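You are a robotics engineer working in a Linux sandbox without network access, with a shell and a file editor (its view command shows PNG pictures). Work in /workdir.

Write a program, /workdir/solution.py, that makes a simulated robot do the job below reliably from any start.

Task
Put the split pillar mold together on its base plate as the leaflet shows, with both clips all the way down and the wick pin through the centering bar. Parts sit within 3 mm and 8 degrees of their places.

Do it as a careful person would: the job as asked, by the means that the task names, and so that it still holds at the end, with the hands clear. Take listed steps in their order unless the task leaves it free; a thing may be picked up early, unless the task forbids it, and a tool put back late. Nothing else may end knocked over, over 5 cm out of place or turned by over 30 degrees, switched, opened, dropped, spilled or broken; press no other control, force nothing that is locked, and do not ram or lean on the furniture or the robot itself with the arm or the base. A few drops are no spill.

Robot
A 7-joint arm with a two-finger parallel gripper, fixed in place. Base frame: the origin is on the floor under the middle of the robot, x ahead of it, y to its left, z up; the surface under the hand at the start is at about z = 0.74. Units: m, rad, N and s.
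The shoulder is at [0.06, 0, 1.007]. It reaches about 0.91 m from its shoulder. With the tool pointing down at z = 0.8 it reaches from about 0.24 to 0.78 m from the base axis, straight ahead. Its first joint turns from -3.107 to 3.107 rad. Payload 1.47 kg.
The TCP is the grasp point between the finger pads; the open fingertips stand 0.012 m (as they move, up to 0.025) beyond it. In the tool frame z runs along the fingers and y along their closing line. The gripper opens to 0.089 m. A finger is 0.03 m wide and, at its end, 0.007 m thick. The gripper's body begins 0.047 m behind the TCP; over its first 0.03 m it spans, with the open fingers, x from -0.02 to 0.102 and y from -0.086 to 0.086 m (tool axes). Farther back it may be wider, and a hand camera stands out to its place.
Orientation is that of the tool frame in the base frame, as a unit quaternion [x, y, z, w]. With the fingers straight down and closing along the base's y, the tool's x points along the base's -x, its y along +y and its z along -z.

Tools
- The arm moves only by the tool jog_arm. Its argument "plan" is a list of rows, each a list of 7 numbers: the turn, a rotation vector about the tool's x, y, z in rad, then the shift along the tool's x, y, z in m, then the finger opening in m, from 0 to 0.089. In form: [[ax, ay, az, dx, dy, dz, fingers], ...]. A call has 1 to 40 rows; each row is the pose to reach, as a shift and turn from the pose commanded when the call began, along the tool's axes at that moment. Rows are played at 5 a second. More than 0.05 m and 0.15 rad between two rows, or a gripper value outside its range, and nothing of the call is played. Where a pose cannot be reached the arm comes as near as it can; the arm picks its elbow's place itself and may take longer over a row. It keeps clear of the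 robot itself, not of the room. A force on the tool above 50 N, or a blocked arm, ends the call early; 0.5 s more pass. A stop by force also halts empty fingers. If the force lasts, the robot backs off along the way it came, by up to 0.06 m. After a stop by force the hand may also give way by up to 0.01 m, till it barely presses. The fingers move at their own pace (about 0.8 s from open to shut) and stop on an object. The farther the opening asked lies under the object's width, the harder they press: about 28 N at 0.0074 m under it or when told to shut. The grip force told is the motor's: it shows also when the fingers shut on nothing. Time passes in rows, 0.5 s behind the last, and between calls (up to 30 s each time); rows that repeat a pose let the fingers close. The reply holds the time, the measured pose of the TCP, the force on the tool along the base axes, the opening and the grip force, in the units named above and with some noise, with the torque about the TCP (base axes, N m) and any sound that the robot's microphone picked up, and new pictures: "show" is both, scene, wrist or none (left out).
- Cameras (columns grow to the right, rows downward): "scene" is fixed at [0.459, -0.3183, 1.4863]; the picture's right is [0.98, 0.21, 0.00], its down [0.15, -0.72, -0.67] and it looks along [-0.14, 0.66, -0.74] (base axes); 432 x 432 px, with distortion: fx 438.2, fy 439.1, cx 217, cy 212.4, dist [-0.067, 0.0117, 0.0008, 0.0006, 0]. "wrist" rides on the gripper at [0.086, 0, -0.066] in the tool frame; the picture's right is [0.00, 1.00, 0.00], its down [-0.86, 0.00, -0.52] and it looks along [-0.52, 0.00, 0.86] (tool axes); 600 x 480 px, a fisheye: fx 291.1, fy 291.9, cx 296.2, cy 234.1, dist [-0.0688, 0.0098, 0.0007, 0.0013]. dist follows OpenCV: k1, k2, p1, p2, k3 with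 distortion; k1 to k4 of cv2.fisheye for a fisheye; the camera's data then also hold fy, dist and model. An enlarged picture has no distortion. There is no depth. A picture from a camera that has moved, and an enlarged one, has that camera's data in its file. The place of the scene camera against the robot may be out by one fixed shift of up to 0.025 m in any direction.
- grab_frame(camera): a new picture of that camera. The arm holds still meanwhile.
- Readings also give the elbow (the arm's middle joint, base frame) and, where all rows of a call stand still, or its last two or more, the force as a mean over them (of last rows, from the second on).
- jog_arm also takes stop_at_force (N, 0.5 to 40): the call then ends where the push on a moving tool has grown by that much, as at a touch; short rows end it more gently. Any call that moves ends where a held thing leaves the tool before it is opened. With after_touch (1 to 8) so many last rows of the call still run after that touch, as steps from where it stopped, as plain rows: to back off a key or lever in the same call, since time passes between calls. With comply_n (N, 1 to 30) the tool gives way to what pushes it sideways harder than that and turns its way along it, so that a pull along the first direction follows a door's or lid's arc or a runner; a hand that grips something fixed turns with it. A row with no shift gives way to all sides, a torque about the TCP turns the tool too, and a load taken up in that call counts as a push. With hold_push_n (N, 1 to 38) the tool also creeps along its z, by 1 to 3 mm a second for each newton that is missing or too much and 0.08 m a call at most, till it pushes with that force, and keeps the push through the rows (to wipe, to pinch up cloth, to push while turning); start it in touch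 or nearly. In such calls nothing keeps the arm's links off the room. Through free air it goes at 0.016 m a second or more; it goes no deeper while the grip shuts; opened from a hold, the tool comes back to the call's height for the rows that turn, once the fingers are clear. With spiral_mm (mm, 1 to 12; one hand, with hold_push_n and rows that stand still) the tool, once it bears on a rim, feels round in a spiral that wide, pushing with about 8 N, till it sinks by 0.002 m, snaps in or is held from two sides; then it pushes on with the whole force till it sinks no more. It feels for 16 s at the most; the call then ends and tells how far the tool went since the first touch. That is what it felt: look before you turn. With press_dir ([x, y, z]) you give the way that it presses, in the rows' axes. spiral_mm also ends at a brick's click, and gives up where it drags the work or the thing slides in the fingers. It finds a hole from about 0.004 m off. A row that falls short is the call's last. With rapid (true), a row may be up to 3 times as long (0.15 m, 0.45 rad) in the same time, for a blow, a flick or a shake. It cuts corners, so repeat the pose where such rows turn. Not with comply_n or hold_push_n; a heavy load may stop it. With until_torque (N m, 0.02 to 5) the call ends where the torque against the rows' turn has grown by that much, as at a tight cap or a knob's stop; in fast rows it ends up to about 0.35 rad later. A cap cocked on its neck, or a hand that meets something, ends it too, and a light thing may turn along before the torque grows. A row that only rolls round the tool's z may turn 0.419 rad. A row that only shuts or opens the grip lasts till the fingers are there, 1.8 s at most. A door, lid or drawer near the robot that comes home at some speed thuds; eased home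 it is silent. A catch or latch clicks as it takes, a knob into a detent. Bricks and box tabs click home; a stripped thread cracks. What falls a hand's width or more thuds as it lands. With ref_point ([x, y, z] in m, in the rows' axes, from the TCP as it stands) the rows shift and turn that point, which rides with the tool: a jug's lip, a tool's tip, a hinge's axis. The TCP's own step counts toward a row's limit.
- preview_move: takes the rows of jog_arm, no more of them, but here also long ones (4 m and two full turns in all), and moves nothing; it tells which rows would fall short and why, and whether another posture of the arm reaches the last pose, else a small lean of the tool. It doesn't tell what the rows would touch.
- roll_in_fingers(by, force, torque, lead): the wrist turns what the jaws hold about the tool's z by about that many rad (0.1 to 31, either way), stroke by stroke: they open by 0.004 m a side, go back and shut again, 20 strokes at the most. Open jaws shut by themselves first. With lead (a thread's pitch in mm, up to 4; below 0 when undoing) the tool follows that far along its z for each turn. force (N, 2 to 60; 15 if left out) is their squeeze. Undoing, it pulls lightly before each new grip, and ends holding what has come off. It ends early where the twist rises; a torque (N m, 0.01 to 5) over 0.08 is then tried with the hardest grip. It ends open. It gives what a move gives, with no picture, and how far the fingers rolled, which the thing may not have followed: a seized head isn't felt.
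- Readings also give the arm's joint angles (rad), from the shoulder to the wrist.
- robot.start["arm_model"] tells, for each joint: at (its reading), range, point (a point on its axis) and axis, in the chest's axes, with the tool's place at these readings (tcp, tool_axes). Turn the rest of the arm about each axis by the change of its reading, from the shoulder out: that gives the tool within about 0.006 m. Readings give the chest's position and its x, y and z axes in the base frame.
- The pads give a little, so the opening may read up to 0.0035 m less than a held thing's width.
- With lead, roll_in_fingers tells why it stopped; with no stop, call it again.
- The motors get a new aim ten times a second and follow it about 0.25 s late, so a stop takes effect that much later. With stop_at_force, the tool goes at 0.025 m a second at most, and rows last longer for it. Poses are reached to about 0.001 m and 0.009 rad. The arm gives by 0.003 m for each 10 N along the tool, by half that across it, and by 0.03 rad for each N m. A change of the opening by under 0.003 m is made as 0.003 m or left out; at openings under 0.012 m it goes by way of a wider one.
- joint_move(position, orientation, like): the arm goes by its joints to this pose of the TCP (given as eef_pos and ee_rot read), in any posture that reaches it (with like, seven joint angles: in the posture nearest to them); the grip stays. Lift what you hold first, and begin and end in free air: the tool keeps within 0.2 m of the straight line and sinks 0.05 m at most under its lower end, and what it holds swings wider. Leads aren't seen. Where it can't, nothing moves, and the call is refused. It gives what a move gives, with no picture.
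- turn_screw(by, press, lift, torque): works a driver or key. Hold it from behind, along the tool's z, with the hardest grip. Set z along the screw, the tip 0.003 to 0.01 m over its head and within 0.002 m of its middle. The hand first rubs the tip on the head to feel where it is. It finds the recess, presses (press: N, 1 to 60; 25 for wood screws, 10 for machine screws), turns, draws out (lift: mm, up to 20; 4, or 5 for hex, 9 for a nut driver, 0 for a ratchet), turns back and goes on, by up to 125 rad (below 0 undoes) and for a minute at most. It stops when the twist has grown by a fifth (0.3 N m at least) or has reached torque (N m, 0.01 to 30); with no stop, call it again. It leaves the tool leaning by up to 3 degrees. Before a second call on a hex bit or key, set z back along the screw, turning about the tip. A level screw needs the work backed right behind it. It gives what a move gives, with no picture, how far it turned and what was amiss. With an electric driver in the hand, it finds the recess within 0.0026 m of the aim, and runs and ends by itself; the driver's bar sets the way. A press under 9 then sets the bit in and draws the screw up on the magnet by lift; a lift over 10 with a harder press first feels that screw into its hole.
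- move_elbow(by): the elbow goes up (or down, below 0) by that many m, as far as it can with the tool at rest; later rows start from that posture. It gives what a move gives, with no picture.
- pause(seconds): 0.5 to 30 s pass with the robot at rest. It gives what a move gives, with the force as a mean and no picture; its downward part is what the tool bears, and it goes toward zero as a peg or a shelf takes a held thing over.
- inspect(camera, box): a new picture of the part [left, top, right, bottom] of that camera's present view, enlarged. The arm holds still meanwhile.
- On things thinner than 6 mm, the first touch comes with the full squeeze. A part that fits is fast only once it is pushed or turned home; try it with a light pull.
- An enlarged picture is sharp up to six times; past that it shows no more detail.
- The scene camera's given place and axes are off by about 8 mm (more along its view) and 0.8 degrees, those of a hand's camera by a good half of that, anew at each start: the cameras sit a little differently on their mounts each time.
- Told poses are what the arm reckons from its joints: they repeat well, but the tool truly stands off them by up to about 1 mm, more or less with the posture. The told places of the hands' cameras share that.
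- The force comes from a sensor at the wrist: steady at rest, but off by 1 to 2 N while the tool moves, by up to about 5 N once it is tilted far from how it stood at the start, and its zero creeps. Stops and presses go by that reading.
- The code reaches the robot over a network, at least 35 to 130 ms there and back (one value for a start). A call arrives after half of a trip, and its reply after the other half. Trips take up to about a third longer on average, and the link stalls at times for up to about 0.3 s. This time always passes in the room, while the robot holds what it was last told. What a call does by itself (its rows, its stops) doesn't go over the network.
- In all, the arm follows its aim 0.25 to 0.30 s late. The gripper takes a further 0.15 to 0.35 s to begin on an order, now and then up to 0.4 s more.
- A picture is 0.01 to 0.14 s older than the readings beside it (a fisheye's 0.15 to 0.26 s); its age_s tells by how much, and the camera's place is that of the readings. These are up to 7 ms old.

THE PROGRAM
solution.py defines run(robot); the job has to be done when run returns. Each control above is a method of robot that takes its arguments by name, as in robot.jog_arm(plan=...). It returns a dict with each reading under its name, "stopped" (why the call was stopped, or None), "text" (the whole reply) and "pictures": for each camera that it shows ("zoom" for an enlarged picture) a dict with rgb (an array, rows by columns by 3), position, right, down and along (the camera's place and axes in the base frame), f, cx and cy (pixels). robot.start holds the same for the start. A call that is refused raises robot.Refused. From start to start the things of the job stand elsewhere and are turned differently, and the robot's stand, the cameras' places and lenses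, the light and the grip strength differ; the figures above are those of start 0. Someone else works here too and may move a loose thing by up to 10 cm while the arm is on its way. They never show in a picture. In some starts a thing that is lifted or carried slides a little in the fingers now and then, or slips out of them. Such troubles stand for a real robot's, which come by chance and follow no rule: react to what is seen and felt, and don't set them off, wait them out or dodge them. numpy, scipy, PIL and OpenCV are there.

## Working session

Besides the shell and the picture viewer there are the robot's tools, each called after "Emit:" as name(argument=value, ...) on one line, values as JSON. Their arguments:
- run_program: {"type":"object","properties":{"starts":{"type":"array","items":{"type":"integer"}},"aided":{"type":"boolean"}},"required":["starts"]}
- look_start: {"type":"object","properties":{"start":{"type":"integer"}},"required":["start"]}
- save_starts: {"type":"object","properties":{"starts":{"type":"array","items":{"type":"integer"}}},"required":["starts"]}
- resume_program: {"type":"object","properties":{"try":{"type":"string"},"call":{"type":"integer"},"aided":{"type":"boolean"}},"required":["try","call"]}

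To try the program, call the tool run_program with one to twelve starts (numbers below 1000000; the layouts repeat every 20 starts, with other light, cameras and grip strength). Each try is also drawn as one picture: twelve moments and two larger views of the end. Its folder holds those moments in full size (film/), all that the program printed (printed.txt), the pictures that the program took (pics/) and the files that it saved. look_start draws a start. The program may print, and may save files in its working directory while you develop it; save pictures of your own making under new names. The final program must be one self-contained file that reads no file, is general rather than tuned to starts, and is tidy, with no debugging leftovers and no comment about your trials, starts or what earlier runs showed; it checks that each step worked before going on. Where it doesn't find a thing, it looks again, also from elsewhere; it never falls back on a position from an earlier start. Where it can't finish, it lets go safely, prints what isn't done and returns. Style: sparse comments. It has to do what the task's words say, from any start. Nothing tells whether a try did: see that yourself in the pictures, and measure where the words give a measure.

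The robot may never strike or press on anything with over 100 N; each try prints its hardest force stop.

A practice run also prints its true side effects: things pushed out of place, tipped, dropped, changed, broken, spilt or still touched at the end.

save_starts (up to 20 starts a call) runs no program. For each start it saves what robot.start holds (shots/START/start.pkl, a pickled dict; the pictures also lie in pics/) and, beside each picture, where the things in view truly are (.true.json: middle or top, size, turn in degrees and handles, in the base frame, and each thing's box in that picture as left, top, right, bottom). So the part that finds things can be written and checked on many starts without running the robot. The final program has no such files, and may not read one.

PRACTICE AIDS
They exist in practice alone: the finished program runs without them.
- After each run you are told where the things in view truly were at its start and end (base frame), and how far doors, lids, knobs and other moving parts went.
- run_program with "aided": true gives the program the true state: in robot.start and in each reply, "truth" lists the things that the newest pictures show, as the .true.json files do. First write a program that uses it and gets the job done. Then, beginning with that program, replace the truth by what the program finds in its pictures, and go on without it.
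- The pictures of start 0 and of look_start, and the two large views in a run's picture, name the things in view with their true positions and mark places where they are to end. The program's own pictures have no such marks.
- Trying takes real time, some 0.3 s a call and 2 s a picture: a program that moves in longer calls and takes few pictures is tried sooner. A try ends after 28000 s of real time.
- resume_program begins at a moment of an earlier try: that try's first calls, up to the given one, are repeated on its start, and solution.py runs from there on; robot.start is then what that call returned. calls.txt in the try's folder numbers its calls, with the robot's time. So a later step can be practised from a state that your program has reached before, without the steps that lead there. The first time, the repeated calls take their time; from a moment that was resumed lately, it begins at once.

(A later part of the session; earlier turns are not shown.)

View /workdir/view/scenes0.png

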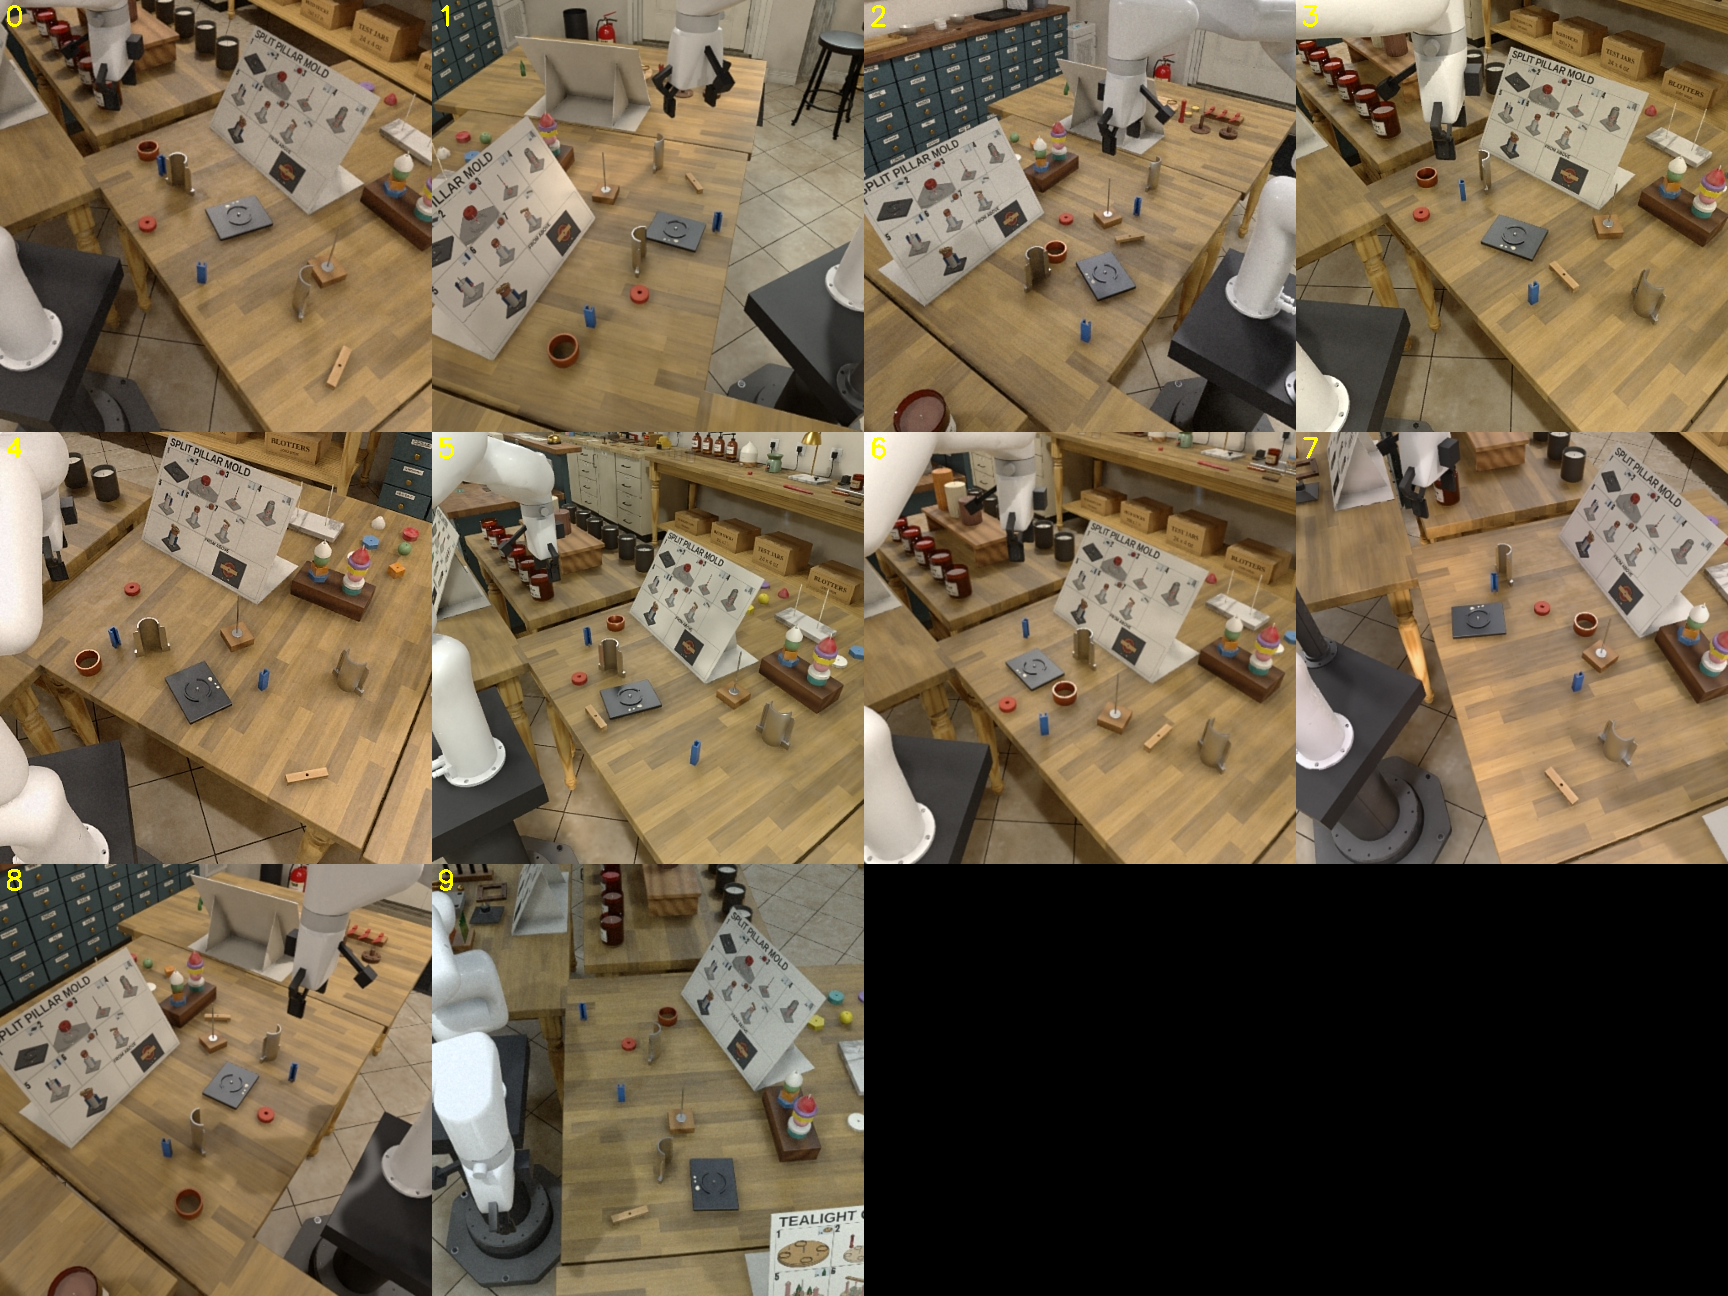

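View /workdir/view/scenes1.png

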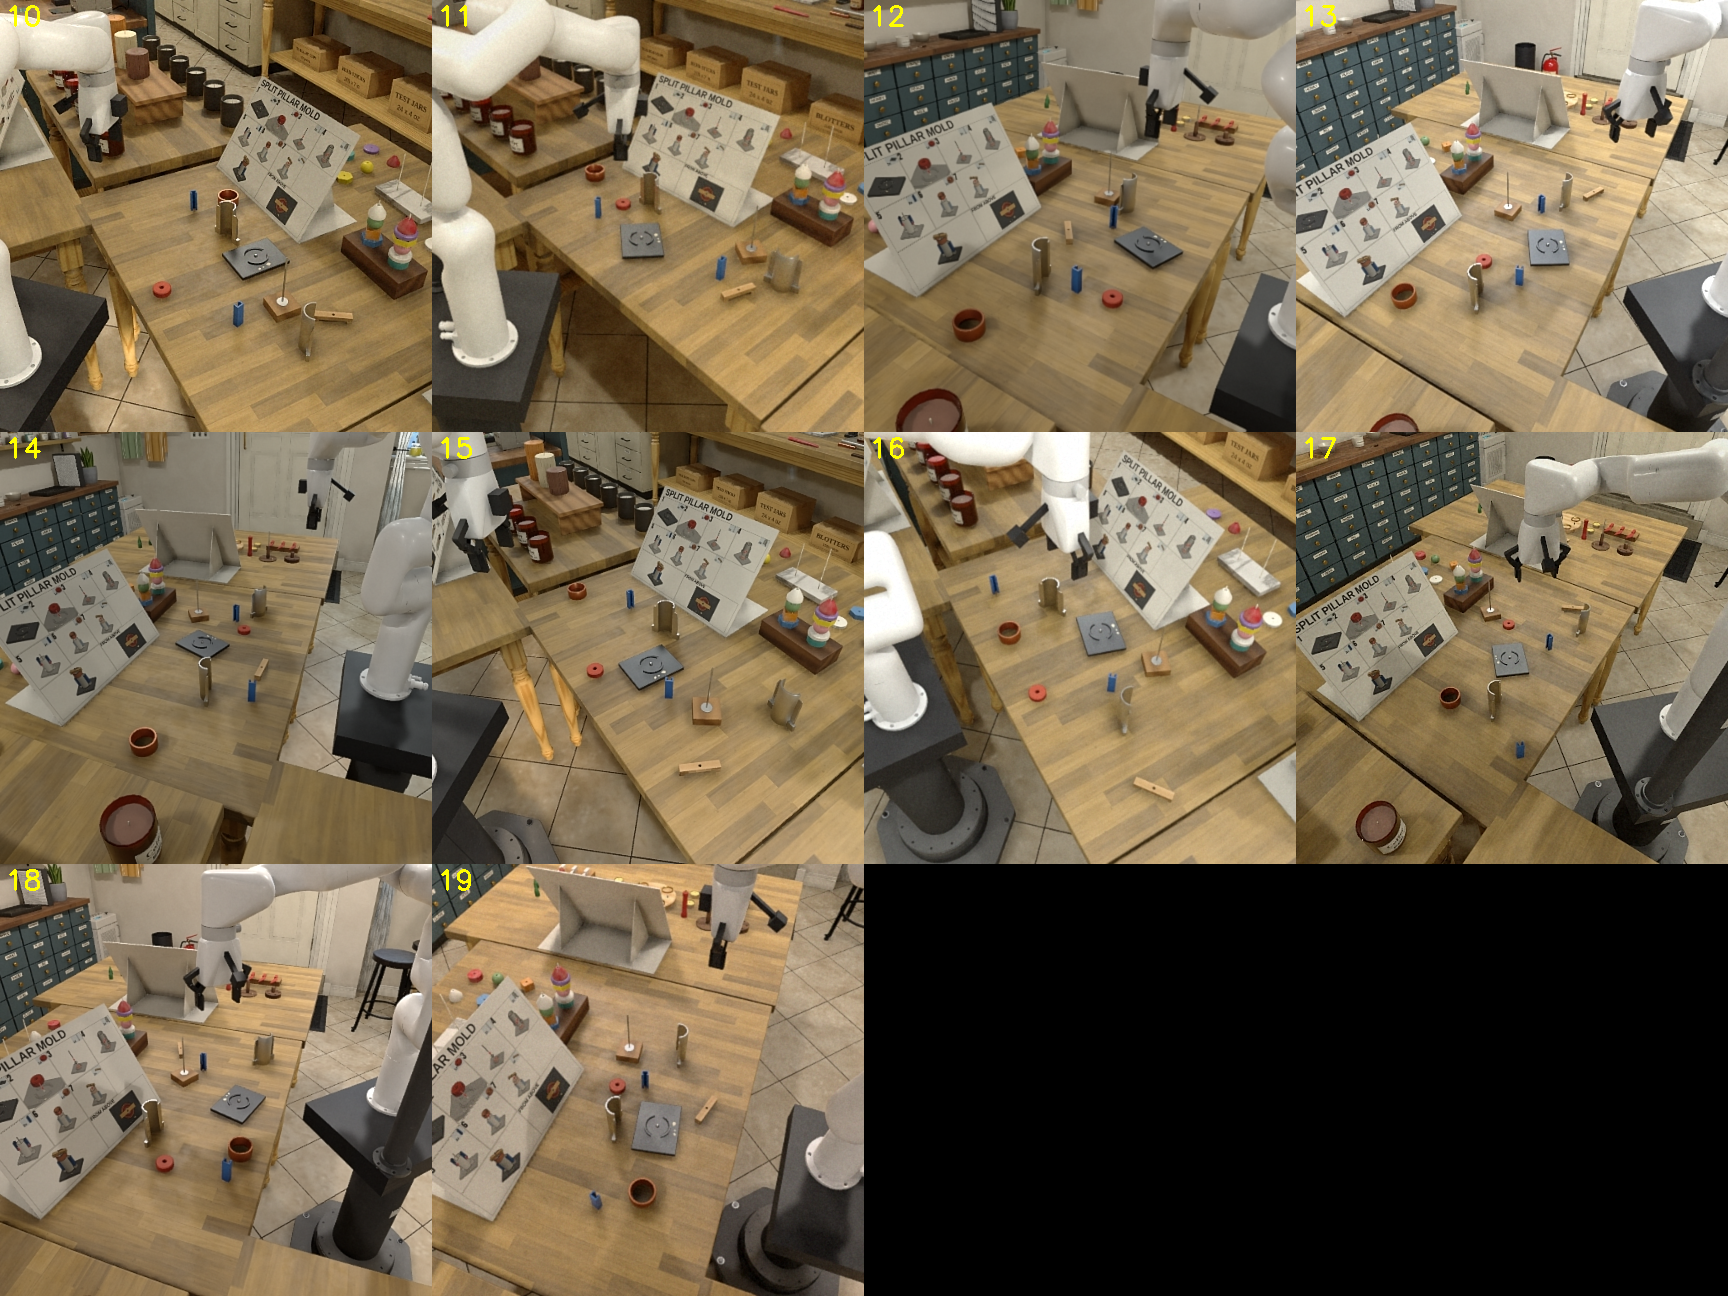

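```bash
cd /workdir; cat > solution.py <<'EOF'
import numpy as np, cv2, pickle
from scipy.spatial.transform import Rotation as Rot

def run(robot):
    print(robot.start.get('truth'))
    r = robot.inspect(camera='scene', box=[135, 0, 305, 170])
    print(r['text'])
    print({k: v for k, v in r['pictures']['zoom'].items() if k != 'rgb'}, r['pictures']['zoom']['rgb'].shape)
    for i, b in enumerate([[150,10,222,82],[205,30,277,102],[140,55,212,127],[190,70,262,142],[200,100,272,172],[230,45,302,117]]):
        r = robot.inspect(camera='scene', box=b)
EOF
```

```text
(no output)
```

Emit:
run_program(starts=[4], aided=true)

```text
start 4: the program ran to its end; ended at 0 s after 7 calls; force stops 0; side effects: none; picture: runs/003_start4/film.png
truly, at the start (base frame, m): mold base plate middle [0.341, 0.288, 0.75], turned 105.0 degrees; mold seal middle [0.24, 0.641, 0.748], turned -163.0 degrees; wick pin middle [0.463, 0.416, 0.82], turned -79.0 degrees; mold half middle [0.263, 0.432, 0.79], turned 1.0 degrees; mold half middle [0.658, 0.229, 0.79], turned 115.0 degrees; mold clip middle [0.483, 0.269, 0.769], turned -63.0 degrees; mold clip middle [0.182, 0.466, 0.769], turned 123.0 degrees; pouring collar middle [0.115, 0.418, 0.754], turned -124.0 degrees; centering bar middle [0.502, 0.049, 0.748], turned 177.0 degrees; fall candle middle [-0.08, 0.754, 0.824], turned -41.0 degrees; wick pin holder middle [0.463, 0.416, 0.751], turned -79.0 degrees
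truly, at the end (base frame, m): mold base plate middle [0.341, 0.288, 0.75], turned 105.0 degrees; mold seal middle [0.24, 0.641, 0.748], turned -163.0 degrees; wick pin middle [0.463, 0.416, 0.82], turned -79.0 degrees; mold half middle [0.263, 0.432, 0.79], turned 1.0 degrees; mold half middle [0.658, 0.229, 0.79], turned 115.0 degrees; mold clip middle [0.483, 0.269, 0.769], turned -63.0 degrees; mold clip middle [0.182, 0.466, 0.769], turned 123.0 degrees; pouring collar middle [0.115, 0.418, 0.754], turned -124.0 degrees; centering bar middle [0.502, 0.049, 0.748], turned 177.0 degrees; fall candle middle [-0.08, 0.754, 0.824], turned -41.0 degrees; wick pin holder middle [0.463, 0.416, 0.751], turned -79.0 degrees
[{'name': 'mold base plate', 'centre': [0.341, 0.288, 0.75], 'size': [0.13, 0.1, 0.02], 'yaw': 105.0, 'tilt': 0, 'foot_top_z': [0.74, 0.76]}, {'name': 'mold seal', 'centre': [0.24, 0.641, 0.748], 'size': [0.041, 0.041, 0.016], 'yaw': -163.0, 'tilt': 0, 'foot_top_z': [0.74, 0.756]}, {'name': 'wick pin', 'centre': [0.463, 0.416, 0.82], 'size': [0.026, 0.026, 0.132], 'yaw': -79.0, 'tilt': 0, 'foot_top_z': [0.754, 0.886]}, {'name': 'mold half', 'centre': [0.263, 0.432, 0.79], 'size': [0.082, 0.024, 0.1], 'yaw': 1.0, 'tilt': 0, 'foot_top_z': [0.74, 0.84]}, {'name': 'mold half', 'centre': [0.658, 0.229, 0.79], 'size': [0.082, 0.024, 0.1], 'yaw': 115.0, 'tilt': 0, 'foot_top_z': [0.74, 0.84]}, {'name': 'mold clip', 'centre': [0.483, 0.269, 0.769], 'size': [0.013, 0.018, 0.058], 'yaw': -63.0, 'tilt': 0, 'foot_top_z': [0.74, 0.798]}, {'name': 'mold clip', 'centre': [0.182, 0.466, 0.769], 'size': [0.013, 0.018, 0.058], 'yaw': 123.0, 'tilt': 0, 'foot_top_z': [0.74, 0.798]}, {'name': 'pouring collar', 'centre': [0.115, 0.418, 0.754], 'size': [0.057, 0.057, 0.028],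 'yaw': -124.0, 'tilt': 0, 'foot_top_z': [0.74, 0.768]}, {'name': 'centering bar', 'centre': [0.502, 0.049, 0.748], 'size': [0.08, 0.016, 0.017], 'yaw': 177.0, 'tilt': 0, 'foot_top_z': [0.74, 0.757]}, {'name': 'fall candle', 'centre': [-0.08, 0.754, 0.824], 'size': [0.076, 0.076, 0.088], 'yaw': -41.0, 'tilt': 0, 'foot_top_z': [0.78, 0.868]}, {'name': 'wick pin holder', 'centre': [0.463, 0.416, 0.751], 'size': [0.06, 0.06, 0.022], 'yaw': -79.0, 'tilt': 0, 'foot_top_z': [0.74, 0.762]}]
2.49 times; it has an f, cx and cy of its own
{'position': array([ 0.284 , -0.2556,  1.5811]), 'right': array([ 0.9768, -0.2144,  0.    ]), 'down': array([-0.165 , -0.7519, -0.6383]), 'along': array([ 0.1368,  0.6234, -0.7698]), 'f': 1140.7, 'cx': 208.5, 'cy': 537.4, 'age_s': 0.109} (432, 432, 3)
```

```bash
cd /workdir; ls -R runs/003_start4; cat runs/003_start4/calls.txt; python3 -c "
import cv2, glob, numpy as np
f=sorted(glob.glob('runs/003_start4/pics/*zoom*.png'))
im=[cv2.imread(x) for x in f]
print([i.shape for i in im])
cv2.imwrite('view/a.png', np.vstack([np.hstack(im[0:4]), np.hstack(im[4:7]+[im[0]*0])]))
"
```

```text
runs/003_start4:
calls.txt
film
film.png
pics
printed.txt
solution.py

runs/003_start4/film:
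00_0s.png
01_0s.png
02_0s.png
03_0s.png
04_0s.png
05_0s.png
06_0s.png
07_0s.png
08_0s.png
09_0s.png
10_0s.png
11_0s.png

runs/003_start4/pics:
000_scene.json
000_scene.png
000_wrist.json
000_wrist.png
001_zoom.json
001_zoom.png
002_zoom.json
002_zoom.png
003_zoom.json
003_zoom.png
004_zoom.json
004_zoom.png
005_zoom.json
005_zoom.png
006_zoom.json
006_zoom.png
007_zoom.json
007_zoom.png
1 0.0 s inspect
2 0.1 s inspect
3 0.1 s inspect
4 0.2 s inspect
5 0.2 s inspect
6 0.3 s inspect
7 0.3 s inspect
[(432, 432, 3), (432, 432, 3), (432, 432, 3), (432, 432, 3), (432, 432, 3), (432, 432, 3), (432, 432, 3)]
```

View /workdir/view/a.png

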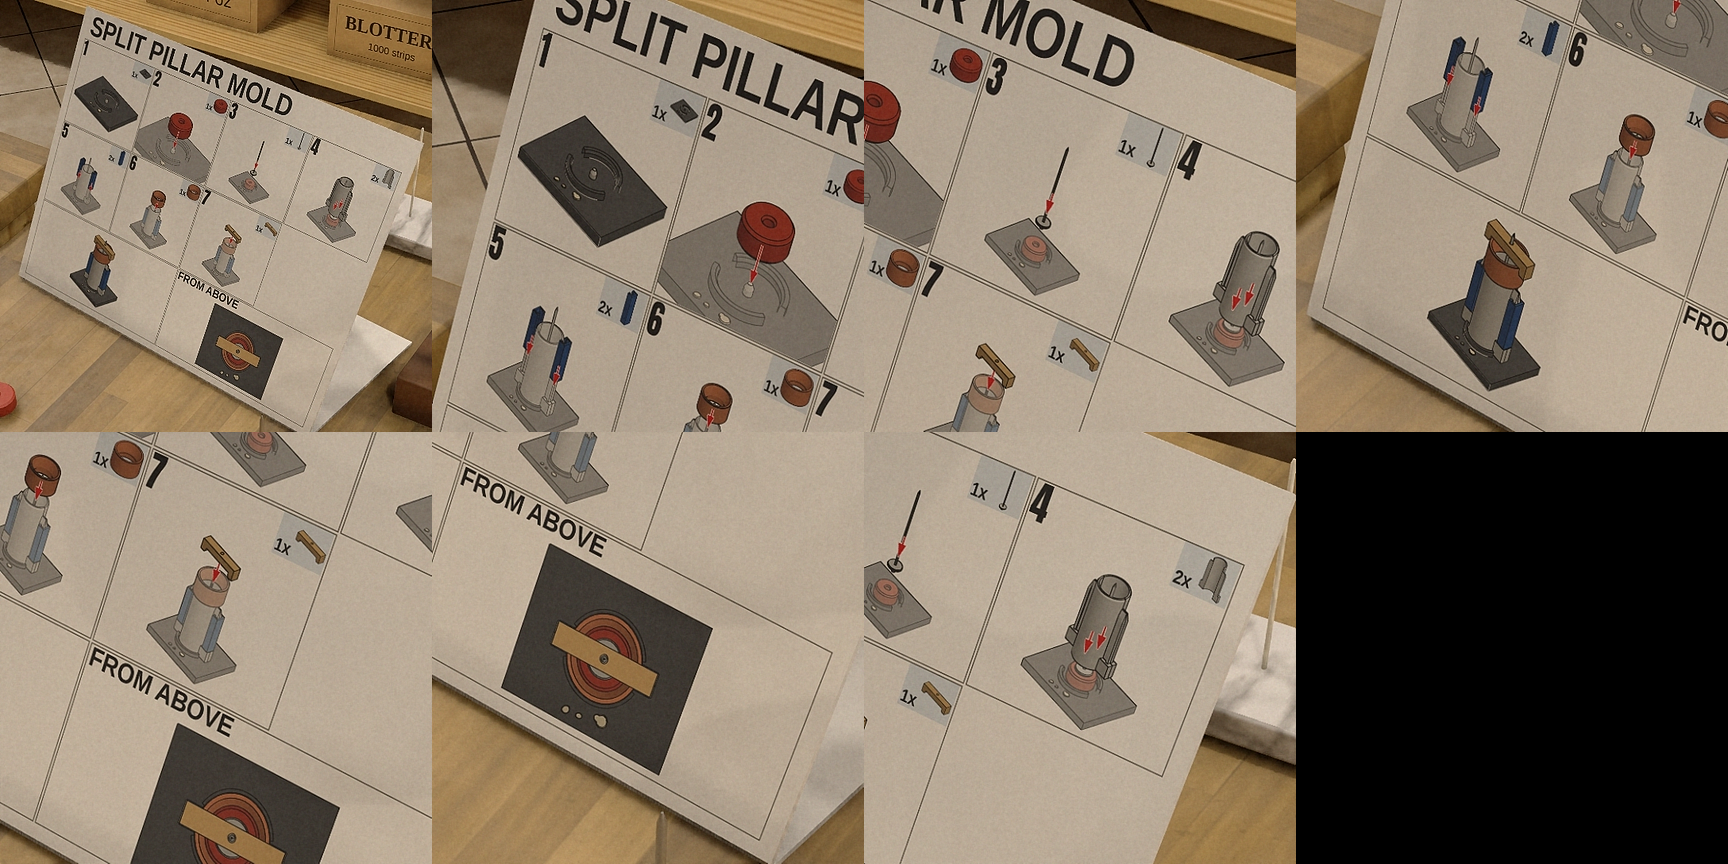

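```bash
mkdir -p /workdir/dev; cd /workdir/dev; cat > lib0.py <<'EOF'
import numpy as np, cv2, pickle
from scipy.spatial.transform import Rotation as Rot
np.set_printoptions(precision=4, suppress=True, linewidth=160)
DOWN = np.diag([-1.0, 1.0, -1.0])
CAM_P = np.array([0.086, 0, -0.066])
def Rz(a): return Rot.from_euler('z', a).as_matrix()
def Ry(a): return Rot.from_euler('y', a).as_matrix()
def tool(yaw, pitch=0.0):
    return Rz(yaw) @ Ry(pitch) @ DOWN
def project(pic, P):
    P = np.atleast_2d(P) - pic['position']
    x, y, z = P @ pic['right'], P @ pic['down'], P @ pic['along']
    if pic.get('model') == 'fisheye':
        r = np.hypot(x, y); th = np.arctan2(r, z); k = pic['dist']; t2 = th*th
        s = th*(1+t2*(k[0]+t2*(k[1]+t2*(k[2]+t2*k[3]))))/np.maximum(r, 1e-9)
        u, v = x*s, y*s
    else:
        u, v = x/z, y/z
        if 'dist' in pic:
            k = pic['dist']; r2 = u*u+v*v; s = 1+r2*(k[0]+r2*(k[1]+r2*k[4]))
            u, v = u*s+2*k[2]*u*v+k[3]*(r2+2*u*u), v*s+k[2]*(r2+2*v*v)+2*k[3]*u*v
    return np.stack([pic['f']*u+pic['cx'], pic.get('fy', pic['f'])*v+pic['cy']], 1)
class Arm:
    def __init__(s, robot):
        s.r = robot; s.last = robot.start; s.grip = 0.089; s.log = []
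    @property
    def p(s): return np.array(s.last['eef_pos'])
    @property
    def R(s): return Rot.from_quat(s.last['ee_rot']).as_matrix()
    def go(s, p=None, R=None, grip=None, step=0.04, astep=0.13, hold=0, **kw):
        p0, R0 = s.p, s.R
        p = p0 if p is None else np.array(p, float); R = R0 if R is None else R
        if grip is not None: s.grip = grip
        d = R0.T @ (p-p0); w = Rot.from_matrix(R0.T @ R).as_rotvec()
        n = max(1, int(np.ceil(max(np.linalg.norm(d)/step, np.linalg.norm(w)/astep))))
        n = min(n, 40-hold)
        rows = [list(w*k/n)+list(d*k/n)+[s.grip] for k in list(range(1, n+1))+[n]*hold]
        s.last = s.r.jog_arm(plan=[[float(x) for x in r] for r in rows], **kw)
        if s.last['stopped']: print('STOP', s.last['stopped'])
        return s.last
    def snap(s, tag, P=None, half=None):
        r = s.r.grab_frame(camera='wrist'); pic = r['pictures']['wrist']
        rec = dict(tag=tag, p=s.p, R=s.R, full=pic, truth=r.get('truth'), q=s.last['joint angles'])
        if P is not None:
            u, v = project(pic, P)[0]
            d = np.linalg.norm(P-pic['position']); h = max(half/d*291, 40)
            r = s.r.inspect(camera='wrist', box=[int(max(0,u-h*1.25)), int(max(0,v-h)), int(min(600,u+h*1.25)), int(min(480,v+h))])
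            rec['zoom'] = r['pictures']['zoom']
        s.log.append(rec)
        return rec
    def save(s, name='log.pkl'):
        pickle.dump(s.log, open(name, 'wb'))
    def view(s, P, yaw, pitch, dist):
        R = tool(yaw, pitch)
        al = R @ np.array([-0.5162, 0, 0.8564])
        return P - al*dist - R @ CAM_P, R
EOF
cat > e1.py <<'EOF'
def run(robot):
    a = Arm(robot)
    T = robot.start['truth']
    for t in T:
        n = t['name']
        if not n.startswith(('mold', 'wick pin', 'pouring', 'centering')) or 'holder' in n: continue
        P = np.array(t['centre']); az = np.arctan2(P[1], P[0])
        half = max(t['size'])*0.62
        for k, (dy, pitch) in enumerate([(0, 0.54), (-0.9, 0.0), (0.9, 0.0), (0, -0.4)]):
            dist = 0.2
            while True:
                p, R = a.view(P, az+dy, pitch, dist)
                if p[2] > (0.915 if n != 'wick pin' else 0.93): break
                dist += 0.01
            if k == 0:
                a.go([a.p[0], a.p[1], 0.98]); a.go([p[0], p[1], 0.98], R)
            r = a.go(p, R)
            print(n, k, dist, a.p-p, r['joint angles'])
            a.snap(f'{n}_{k}', P, half)
    print(r['text'])
    a.save()
EOF
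cat lib0.py e1.py > ../solution.py
```

```text
(no output)
```

Emit:
run_program(starts=[12], aided=true)

```text
start 12: the program ran to its end; ended at 110 s after 126 calls; force stops 0; side effects: none; picture: runs/004_start12/film.png
truly, at the start (base frame, m): mold base plate middle [0.412, -0.076, 0.75], turned -21.0 degrees; mold seal middle [0.398, 0.127, 0.748], turned -65.0 degrees; wick pin middle [0.6, -0.229, 0.82], turned -86.0 degrees; mold half middle [0.553, 0.158, 0.79], turned -73.0 degrees; mold half middle [0.527, -0.214, 0.79], turned 85.0 degrees; mold clip middle [0.525, -0.117, 0.769], turned -67.0 degrees; mold clip middle [0.475, 0.137, 0.769], turned 80.0 degrees; pouring collar middle [0.579, 0.335, 0.754], turned 173.0 degrees; centering bar middle [0.599, -0.023, 0.748], turned -53.0 degrees; wick pin holder middle [0.6, -0.229, 0.751], turned -86.0 degrees
truly, at the end (base frame, m): mold base plate middle [0.412, -0.076, 0.75], turned -21.0 degrees; mold seal middle [0.398, 0.127, 0.748], turned -65.0 degrees; wick pin middle [0.6, -0.229, 0.82], turned -86.0 degrees; mold half middle [0.553, 0.158, 0.79], turned -73.0 degrees; mold half middle [0.527, -0.214, 0.79], turned 85.0 degrees; mold clip middle [0.525, -0.117, 0.769], turned -67.0 degrees; mold clip middle [0.475, 0.137, 0.769], turned 80.0 degrees; pouring collar middle [0.579, 0.335, 0.754], turned 173.0 degrees; centering bar middle [0.599, -0.023, 0.748], turned -53.0 degrees; wick pin holder middle [0.6, -0.229, 0.751], turned -86.0 degrees; pillar mold leaflet middle [0.824, 0.12, 0.873], turned -90.0 degrees
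 0.0061 -0.0046  0.0077] [-2.587, -1.676, 1.038, 1.784, 1.525, 2.182, 3.065]
mold half 2 0.23000000000000004 [ 0.0009  0.0009 -0.0002] [-2.564, -1.627, 1.119, 1.894, 1.475, 2.023, 1.297]
mold half 3 0.26000000000000006 [-0.0013 -0.0003 -0.    ] [-2.014, -1.682, 1.134, 2.585, 1.609, 1.695, 2.122]
mold clip 0 0.25000000000000006 [ 0.0002 -0.0005  0.    ] [-2.752, -1.349, 1.443, 1.07, 1.122, 2.246, 2.508]
mold clip 1 0.25000000000000006 [ 0.0059 -0.0046  0.0002] [-2.325, -1.819, 0.974, 1.977, 1.552, 2.262, 3.063]
mold clip 2 0.25000000000000006 [ 0.0006 -0.0005 -0.0009] [-2.316, -1.667, 1.103, 2.044, 1.433, 2.04, 1.229]
mold clip 3 0.3000000000000001 [-0.0009 -0.0003  0.0002] [-1.635, -1.721, 1.044, 2.78, 1.477, 1.689, 2.135]
mold clip 0 0.25000000000000006 [ 0.0001 -0.0002 -0.0004] [-2.04, -1.382, 1.382, 1.342, 1.077, 2.243, 2.431]
mold clip 1 0.25000000000000006 [ 0.0075 -0.0021 -0.0003] [-1.705, -1.902, 0.927, 2.121, 1.511, 2.33, 3.06]
mold clip 2 0.25000000000000006 [0.0004 0.001  0.0001] [-1.621, -1.641, 1.105, 2.203, 1.34, 1.991, 1.244]
mold clip 3 0.3000000000000001 [-0.0005 -0.0008  0.0001] [-1.04, -2.016, 0.951, 2.896, 1.449, 1.923, 2.236]
pouring collar 0 0.2700000000000001 [-0.0508 -0.0494  0.0553] [-2.443, -1.194, 1.679, 0.298, 1.285, 2.258, 3.023]
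pouring collar 1 0.2700000000000001 [ 0.0168 -0.0271  0.0332] [-1.944, -1.403, 1.201, 1.11, 1.51, 2.175, 3.056]
pouring collar 2 0.2700000000000001 [-0.      0.0008 -0.0009] [-1.789, -1.538, 1.189, 1.52, 1.56, 1.957, 1.541]
pouring collar 3 0.3300000000000001 [-0.     -0.0002  0.0005] [-1.101, -1.705, 1.157, 2.424, 1.656, 1.689, 2.295]
centering bar 0 0.2700000000000001 [-0.0152  0.0167  0.0536] [-2.997, -1.199, 1.78, 0.314, 1.162, 2.334, 2.925]
centering bar 1 0.2800000000000001 [ 0.0164 -0.0085  0.0139] [-2.269, -1.613, 1.051, 1.616, 1.532, 2.22, 3.061]
centering bar 2 0.2800000000000001 [ 0.0001 -0.0006 -0.0002] [-2.274, -1.686, 1.068, 1.857, 1.545, 2.087, 1.312]
centering bar 3 0.34000000000000014 [-0.0004  0.0001  0.0005] [-1.504, -1.709, 1.077, 2.693, 1.524, 1.693, 2.173]
clock: 110.0
eef_pos: [0.4286, -0.0164, 0.921]
ee_rot: [0.02, 0.98, -0.002, 0.198]
ft_force: [0.4, 0.3, -0.3]
moment: [-0.03, 0.02, 0.01]
opening: 0.0887
finger_force: 0.1
joint angles: [-1.504, -1.709, 1.077, 2.693, 1.524, 1.693, 2.173]
elbow: [0.087, 0.296, 0.9911]
joints allow a turn about the tool's z of: [0.873, -5.236]
chest position: [-0.0001, 0.0001, 1.0069]
chest axes: [[1.0, 0.0, 0.0], [0.0, 1.0, 0.0], [0.0, 0.0, 1.0]]
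```

```bash
cd /workdir; ls runs/004_start12; head -c 2500 runs/004_start12/printed.txt; cat > dev/mont.py <<'EOF'
import cv2, numpy as np
def mont(ims, cols, path, size=None, labels=None):
    ims=[i.copy() for i in ims]
    if size: ims=[cv2.resize(i,size,interpolation=cv2.INTER_AREA) for i in ims]
    h=max(i.shape[0] for i in ims); w=max(i.shape[1] for i in ims)
    rows=(len(ims)+cols-1)//cols
    out=np.zeros((rows*h,cols*w,3),np.uint8)
    for k,i in enumerate(ims):
        if i.ndim==2: i=np.dstack([i]*3)
        if labels: 
            i=np.ascontiguousarray(i); cv2.putText(i,str(labels[k]),(4,18),0,0.6,(255,255,0),2)
        out[k//cols*h:k//cols*h+i.shape[0],k%cols*w:k%cols*w+i.shape[1]]=i
    cv2.imwrite(path,out[...,::-1])
EOF
cd dev; python3 -c "
import pickle; from mont import *
L=pickle.load(open('../runs/004_start12/log.pkl','rb'))
print([(r['tag'],r['zoom']['rgb'].shape, r['zoom']['f']) for r in L])
print({k:v for k,v in L[0]['zoom'].items() if k!='rgb'},{k:v for k,v in L[0]['full'].items() if k!='rgb'})
mont([r['zoom']['rgb'] for r in L[0:12]],4,'../view/a.png',(480,384),[r['tag'] for r in L[0:12]])
mont([r['zoom']['rgb'] for r in L[12:24]],4,'../view/b.png',(480,384),[r['tag'] for r in L[12:24]])
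mont([r['zoom']['rgb'] for r in L[24:36]],4,'../view/c.png',(480,384),[r['tag'] for r in L[24:36]])
"
```

```text
calls.txt
film
film.png
log.pkl
pics
printed.txt
solution.py
mold base plate 0 0.2700000000000001 [-0.0002 -0.0001 -0.0003] [-2.241, -0.871, 1.676, 1.796, 0.592, 1.794, 2.543]
mold base plate 1 0.2700000000000001 [0.0002 0.0003 0.0006] [-1.833, -1.812, 0.997, 2.457, 1.264, 2.115, 3.058]
mold base plate 2 0.2700000000000001 [-0.0002 -0.0001 -0.0002] [-1.908, -1.487, 1.093, 2.473, 1.134, 1.799, 1.115]
mold base plate 3 0.3300000000000001 [ 0.0226 -0.0118 -0.0005] [-1.487, -1.95, 0.731, 3.019, 1.114, 1.925, 1.894]
mold seal 0 0.2700000000000001 [-0.1599 -0.1974  0.    ] [-1.491, -1.943, 0.73, 3.014, 1.108, 1.923, 1.89]
mold seal 1 0.2800000000000001 [-0.074  -0.2181 -0.0046] [-1.491, -1.943, 0.73, 3.014, 1.108, 1.923, 1.89]
mold seal 2 0.2800000000000001 [ 0.0006 -0.0005 -0.0007] [-1.328, -1.494, 1.07, 2.48, 1.112, 1.805, 1.194]
mold seal 3 0.34000000000000014 [ 0.0491 -0.001   0.0005] [-1.058, -1.922, 0.78, 2.913, 1.145, 2.004, 1.768]
wick pin 0 0.22000000000000003 [-0.0518  0.0437  0.0319] [-3.056, -1.178, 1.621, 0.75, 1.075, 2.215, 2.587]
wick pin 1 0.21000000000000002 [-0.003   0.0023  0.0115] [-2.766, -1.471, 1.155, 1.365, 1.508, 2.126, 3.065]
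wick pin 2 0.21000000000000002 [ 0.0005  0.     -0.0002] [-2.712, -1.518, 1.166, 1.539, 1.527, 1.979, 1.471]
wick pin 3 0.24000000000000005 [ 0.0001 -0.0001  0.0001] [-2.246, -1.709, 1.131, 2.283, 1.733, 1.759, 2.218]
mold half 0 0.23000000000000004 [ 0.0001  0.0003 -0.0005] [-2.485, -1.391, 1.307, 0.642, 1.477, 2.382, 2.758]
mold half 1 0.23000000000000004 [ 0.0179 -0.0027  0.0002] [-1.955, -1.67, 1.037, 1.653, 1.571, 2.253, 3.058]
mold half 2 0.23000000000000004 [ 0.0006  0.0005 -0.0004] [-1.862, -1.698, 1.063, 1.885, 1.536, 2.093, 1.379]
mold half 3 0.26000000000000006 [ 0.0002 -0.0006  0.0005] [-1.25, -1.703, 1.143, 2.571, 1.607, 1.677, 2.239]
mold half 0 0.23000000000000004 [-0.0056  0.0157  0.0483] [-3.058, -1.192, 1.604, 0.806, 1.033, 2.257, 2.634]
mold half 1 0.23000000000000004 [ 0.0061 -0.0046  0.0077] [-2.587, -1.676, 1.038, 1.784, 1.525, 2.182, 3.065]
mold half 2 0.23000000000000004 [ 0.0009  0.0009 -0.0002] [-2.564, -1.627, 1.119, 1.894, 1.475, 2.023, 1.297]
mold half 3 0.26000000000000006 [-0.0013 -0.0003 -0.    ] [-2.014, -1.682, 1.134, 2.585, 1.609, 1.695, 2.122]
mold clip 0 0.25000000000000006 [ 0.0002 -0.0005  0.    ] [-2.752, -1.349, 1.443, 1.07, 1.122, 2.246, 2.508]
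mold clip 1 0.25000000000000006 [ 0.0059 -0.0046  0.0002] [-2.325, -1.819, 0.974, 1.977, 1.552, 2.262, 3.063]
mold clip 2 0.25000000000000006 [ 0.0006 -0.0005 -0.0009] [-2.316, -1.667, 1.103, [('mold base plate_0', (600, 600, 3), 724.6), ('mold base plate_1', (600, 600, 3), 729.2), ('mold base plate_2', (600, 600, 3), 729.2), ('mold base plate_3', (600, 600, 3), 866.9), ('mold seal_0', (600, 600, 3), 1092.8), ('mold seal_1', (600, 600, 3), 1092.8), ('mold seal_2', (600, 600, 3), 1712.3), ('mold seal_3', (600, 600, 3), 1705.4), ('wick pin_0', (600, 600, 3), 616.9), ('wick pin_1', (600, 600, 3), 559.4), ('wick pin_2', (600, 600, 3), 514.2), ('wick pin_3', (600, 600, 3), 615.9), ('mold half_0', (600, 600, 3), 817.6), ('mold half_1', (600, 600, 3), 811.3), ('mold half_2', (600, 600, 3), 823.0), ('mold half_3', (600, 600, 3), 949.6), ('mold half_0', (600, 600, 3), 1010.8), ('mold half_1', (600, 600, 3), 846.9), ('mold half_2', (600, 600, 3), 817.6), ('mold half_3', (600, 600, 3), 948.9), ('mold clip_0', (600, 600, 3), 1627.8), ('mold clip_1', (600, 600, 3), 1625.8), ('mold clip_2', (600, 600, 3), 1627.8), ('mold clip_3', (600, 600, 3), 1714.7), ('mold clip_0', (600, 600, 3), 1627.8), ('mold clip_1', (600, 600, 3), 1625.8), ('mold clip_2', (600, 600, 3), 1627.8), ('mold clip_3', (600, 600, 3), 1710.0), ('pouring collar_0', (600, 600, 3), 1680.2), ('pouring collar_1', (600, 600, 3), 1705.4), ('pouring collar_2', (600, 600, 3), 1712.3), ('pouring collar_3', (600, 600, 3), 1712.3), ('centering bar_0', (600, 600, 3), 1513.8), ('centering bar_1', (600, 600, 3), 1350.7), ('centering bar_2', (600, 600, 3), 1309.8), ('centering bar_3', (600, 600, 3), 1611.1)]
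{'position': array([ 0.4114, -0.0756,  1.0196]), 'right': array([ 0.1759,  0.9844, -0.0034]), 'down': array([ 0.9844, -0.1759,  0.0046]), 'along': array([ 0.0039, -0.0042, -1.    ]), 'f': 724.6, 'cx': 300.5, 'cy': 303.1, 'age_s': 0.21} {'position': array([ 0.4117, -0.0754,  1.0196]), 'right': array([ 0.1752,  0.9846, -0.003 ]), 'down': array([ 0.9846, -0.1752,  0.0044]), 'along': array([ 0.0038, -0.0037, -1.    ]), 'f': 291.1, 'cx': 296.2, 'cy': 234.1, 'fy': 291.9, 'dist': array([-0.0688,  0.0098,  0.0007,  0.0013]), 'model': 'fisheye', 'age_s': 0.207}
```

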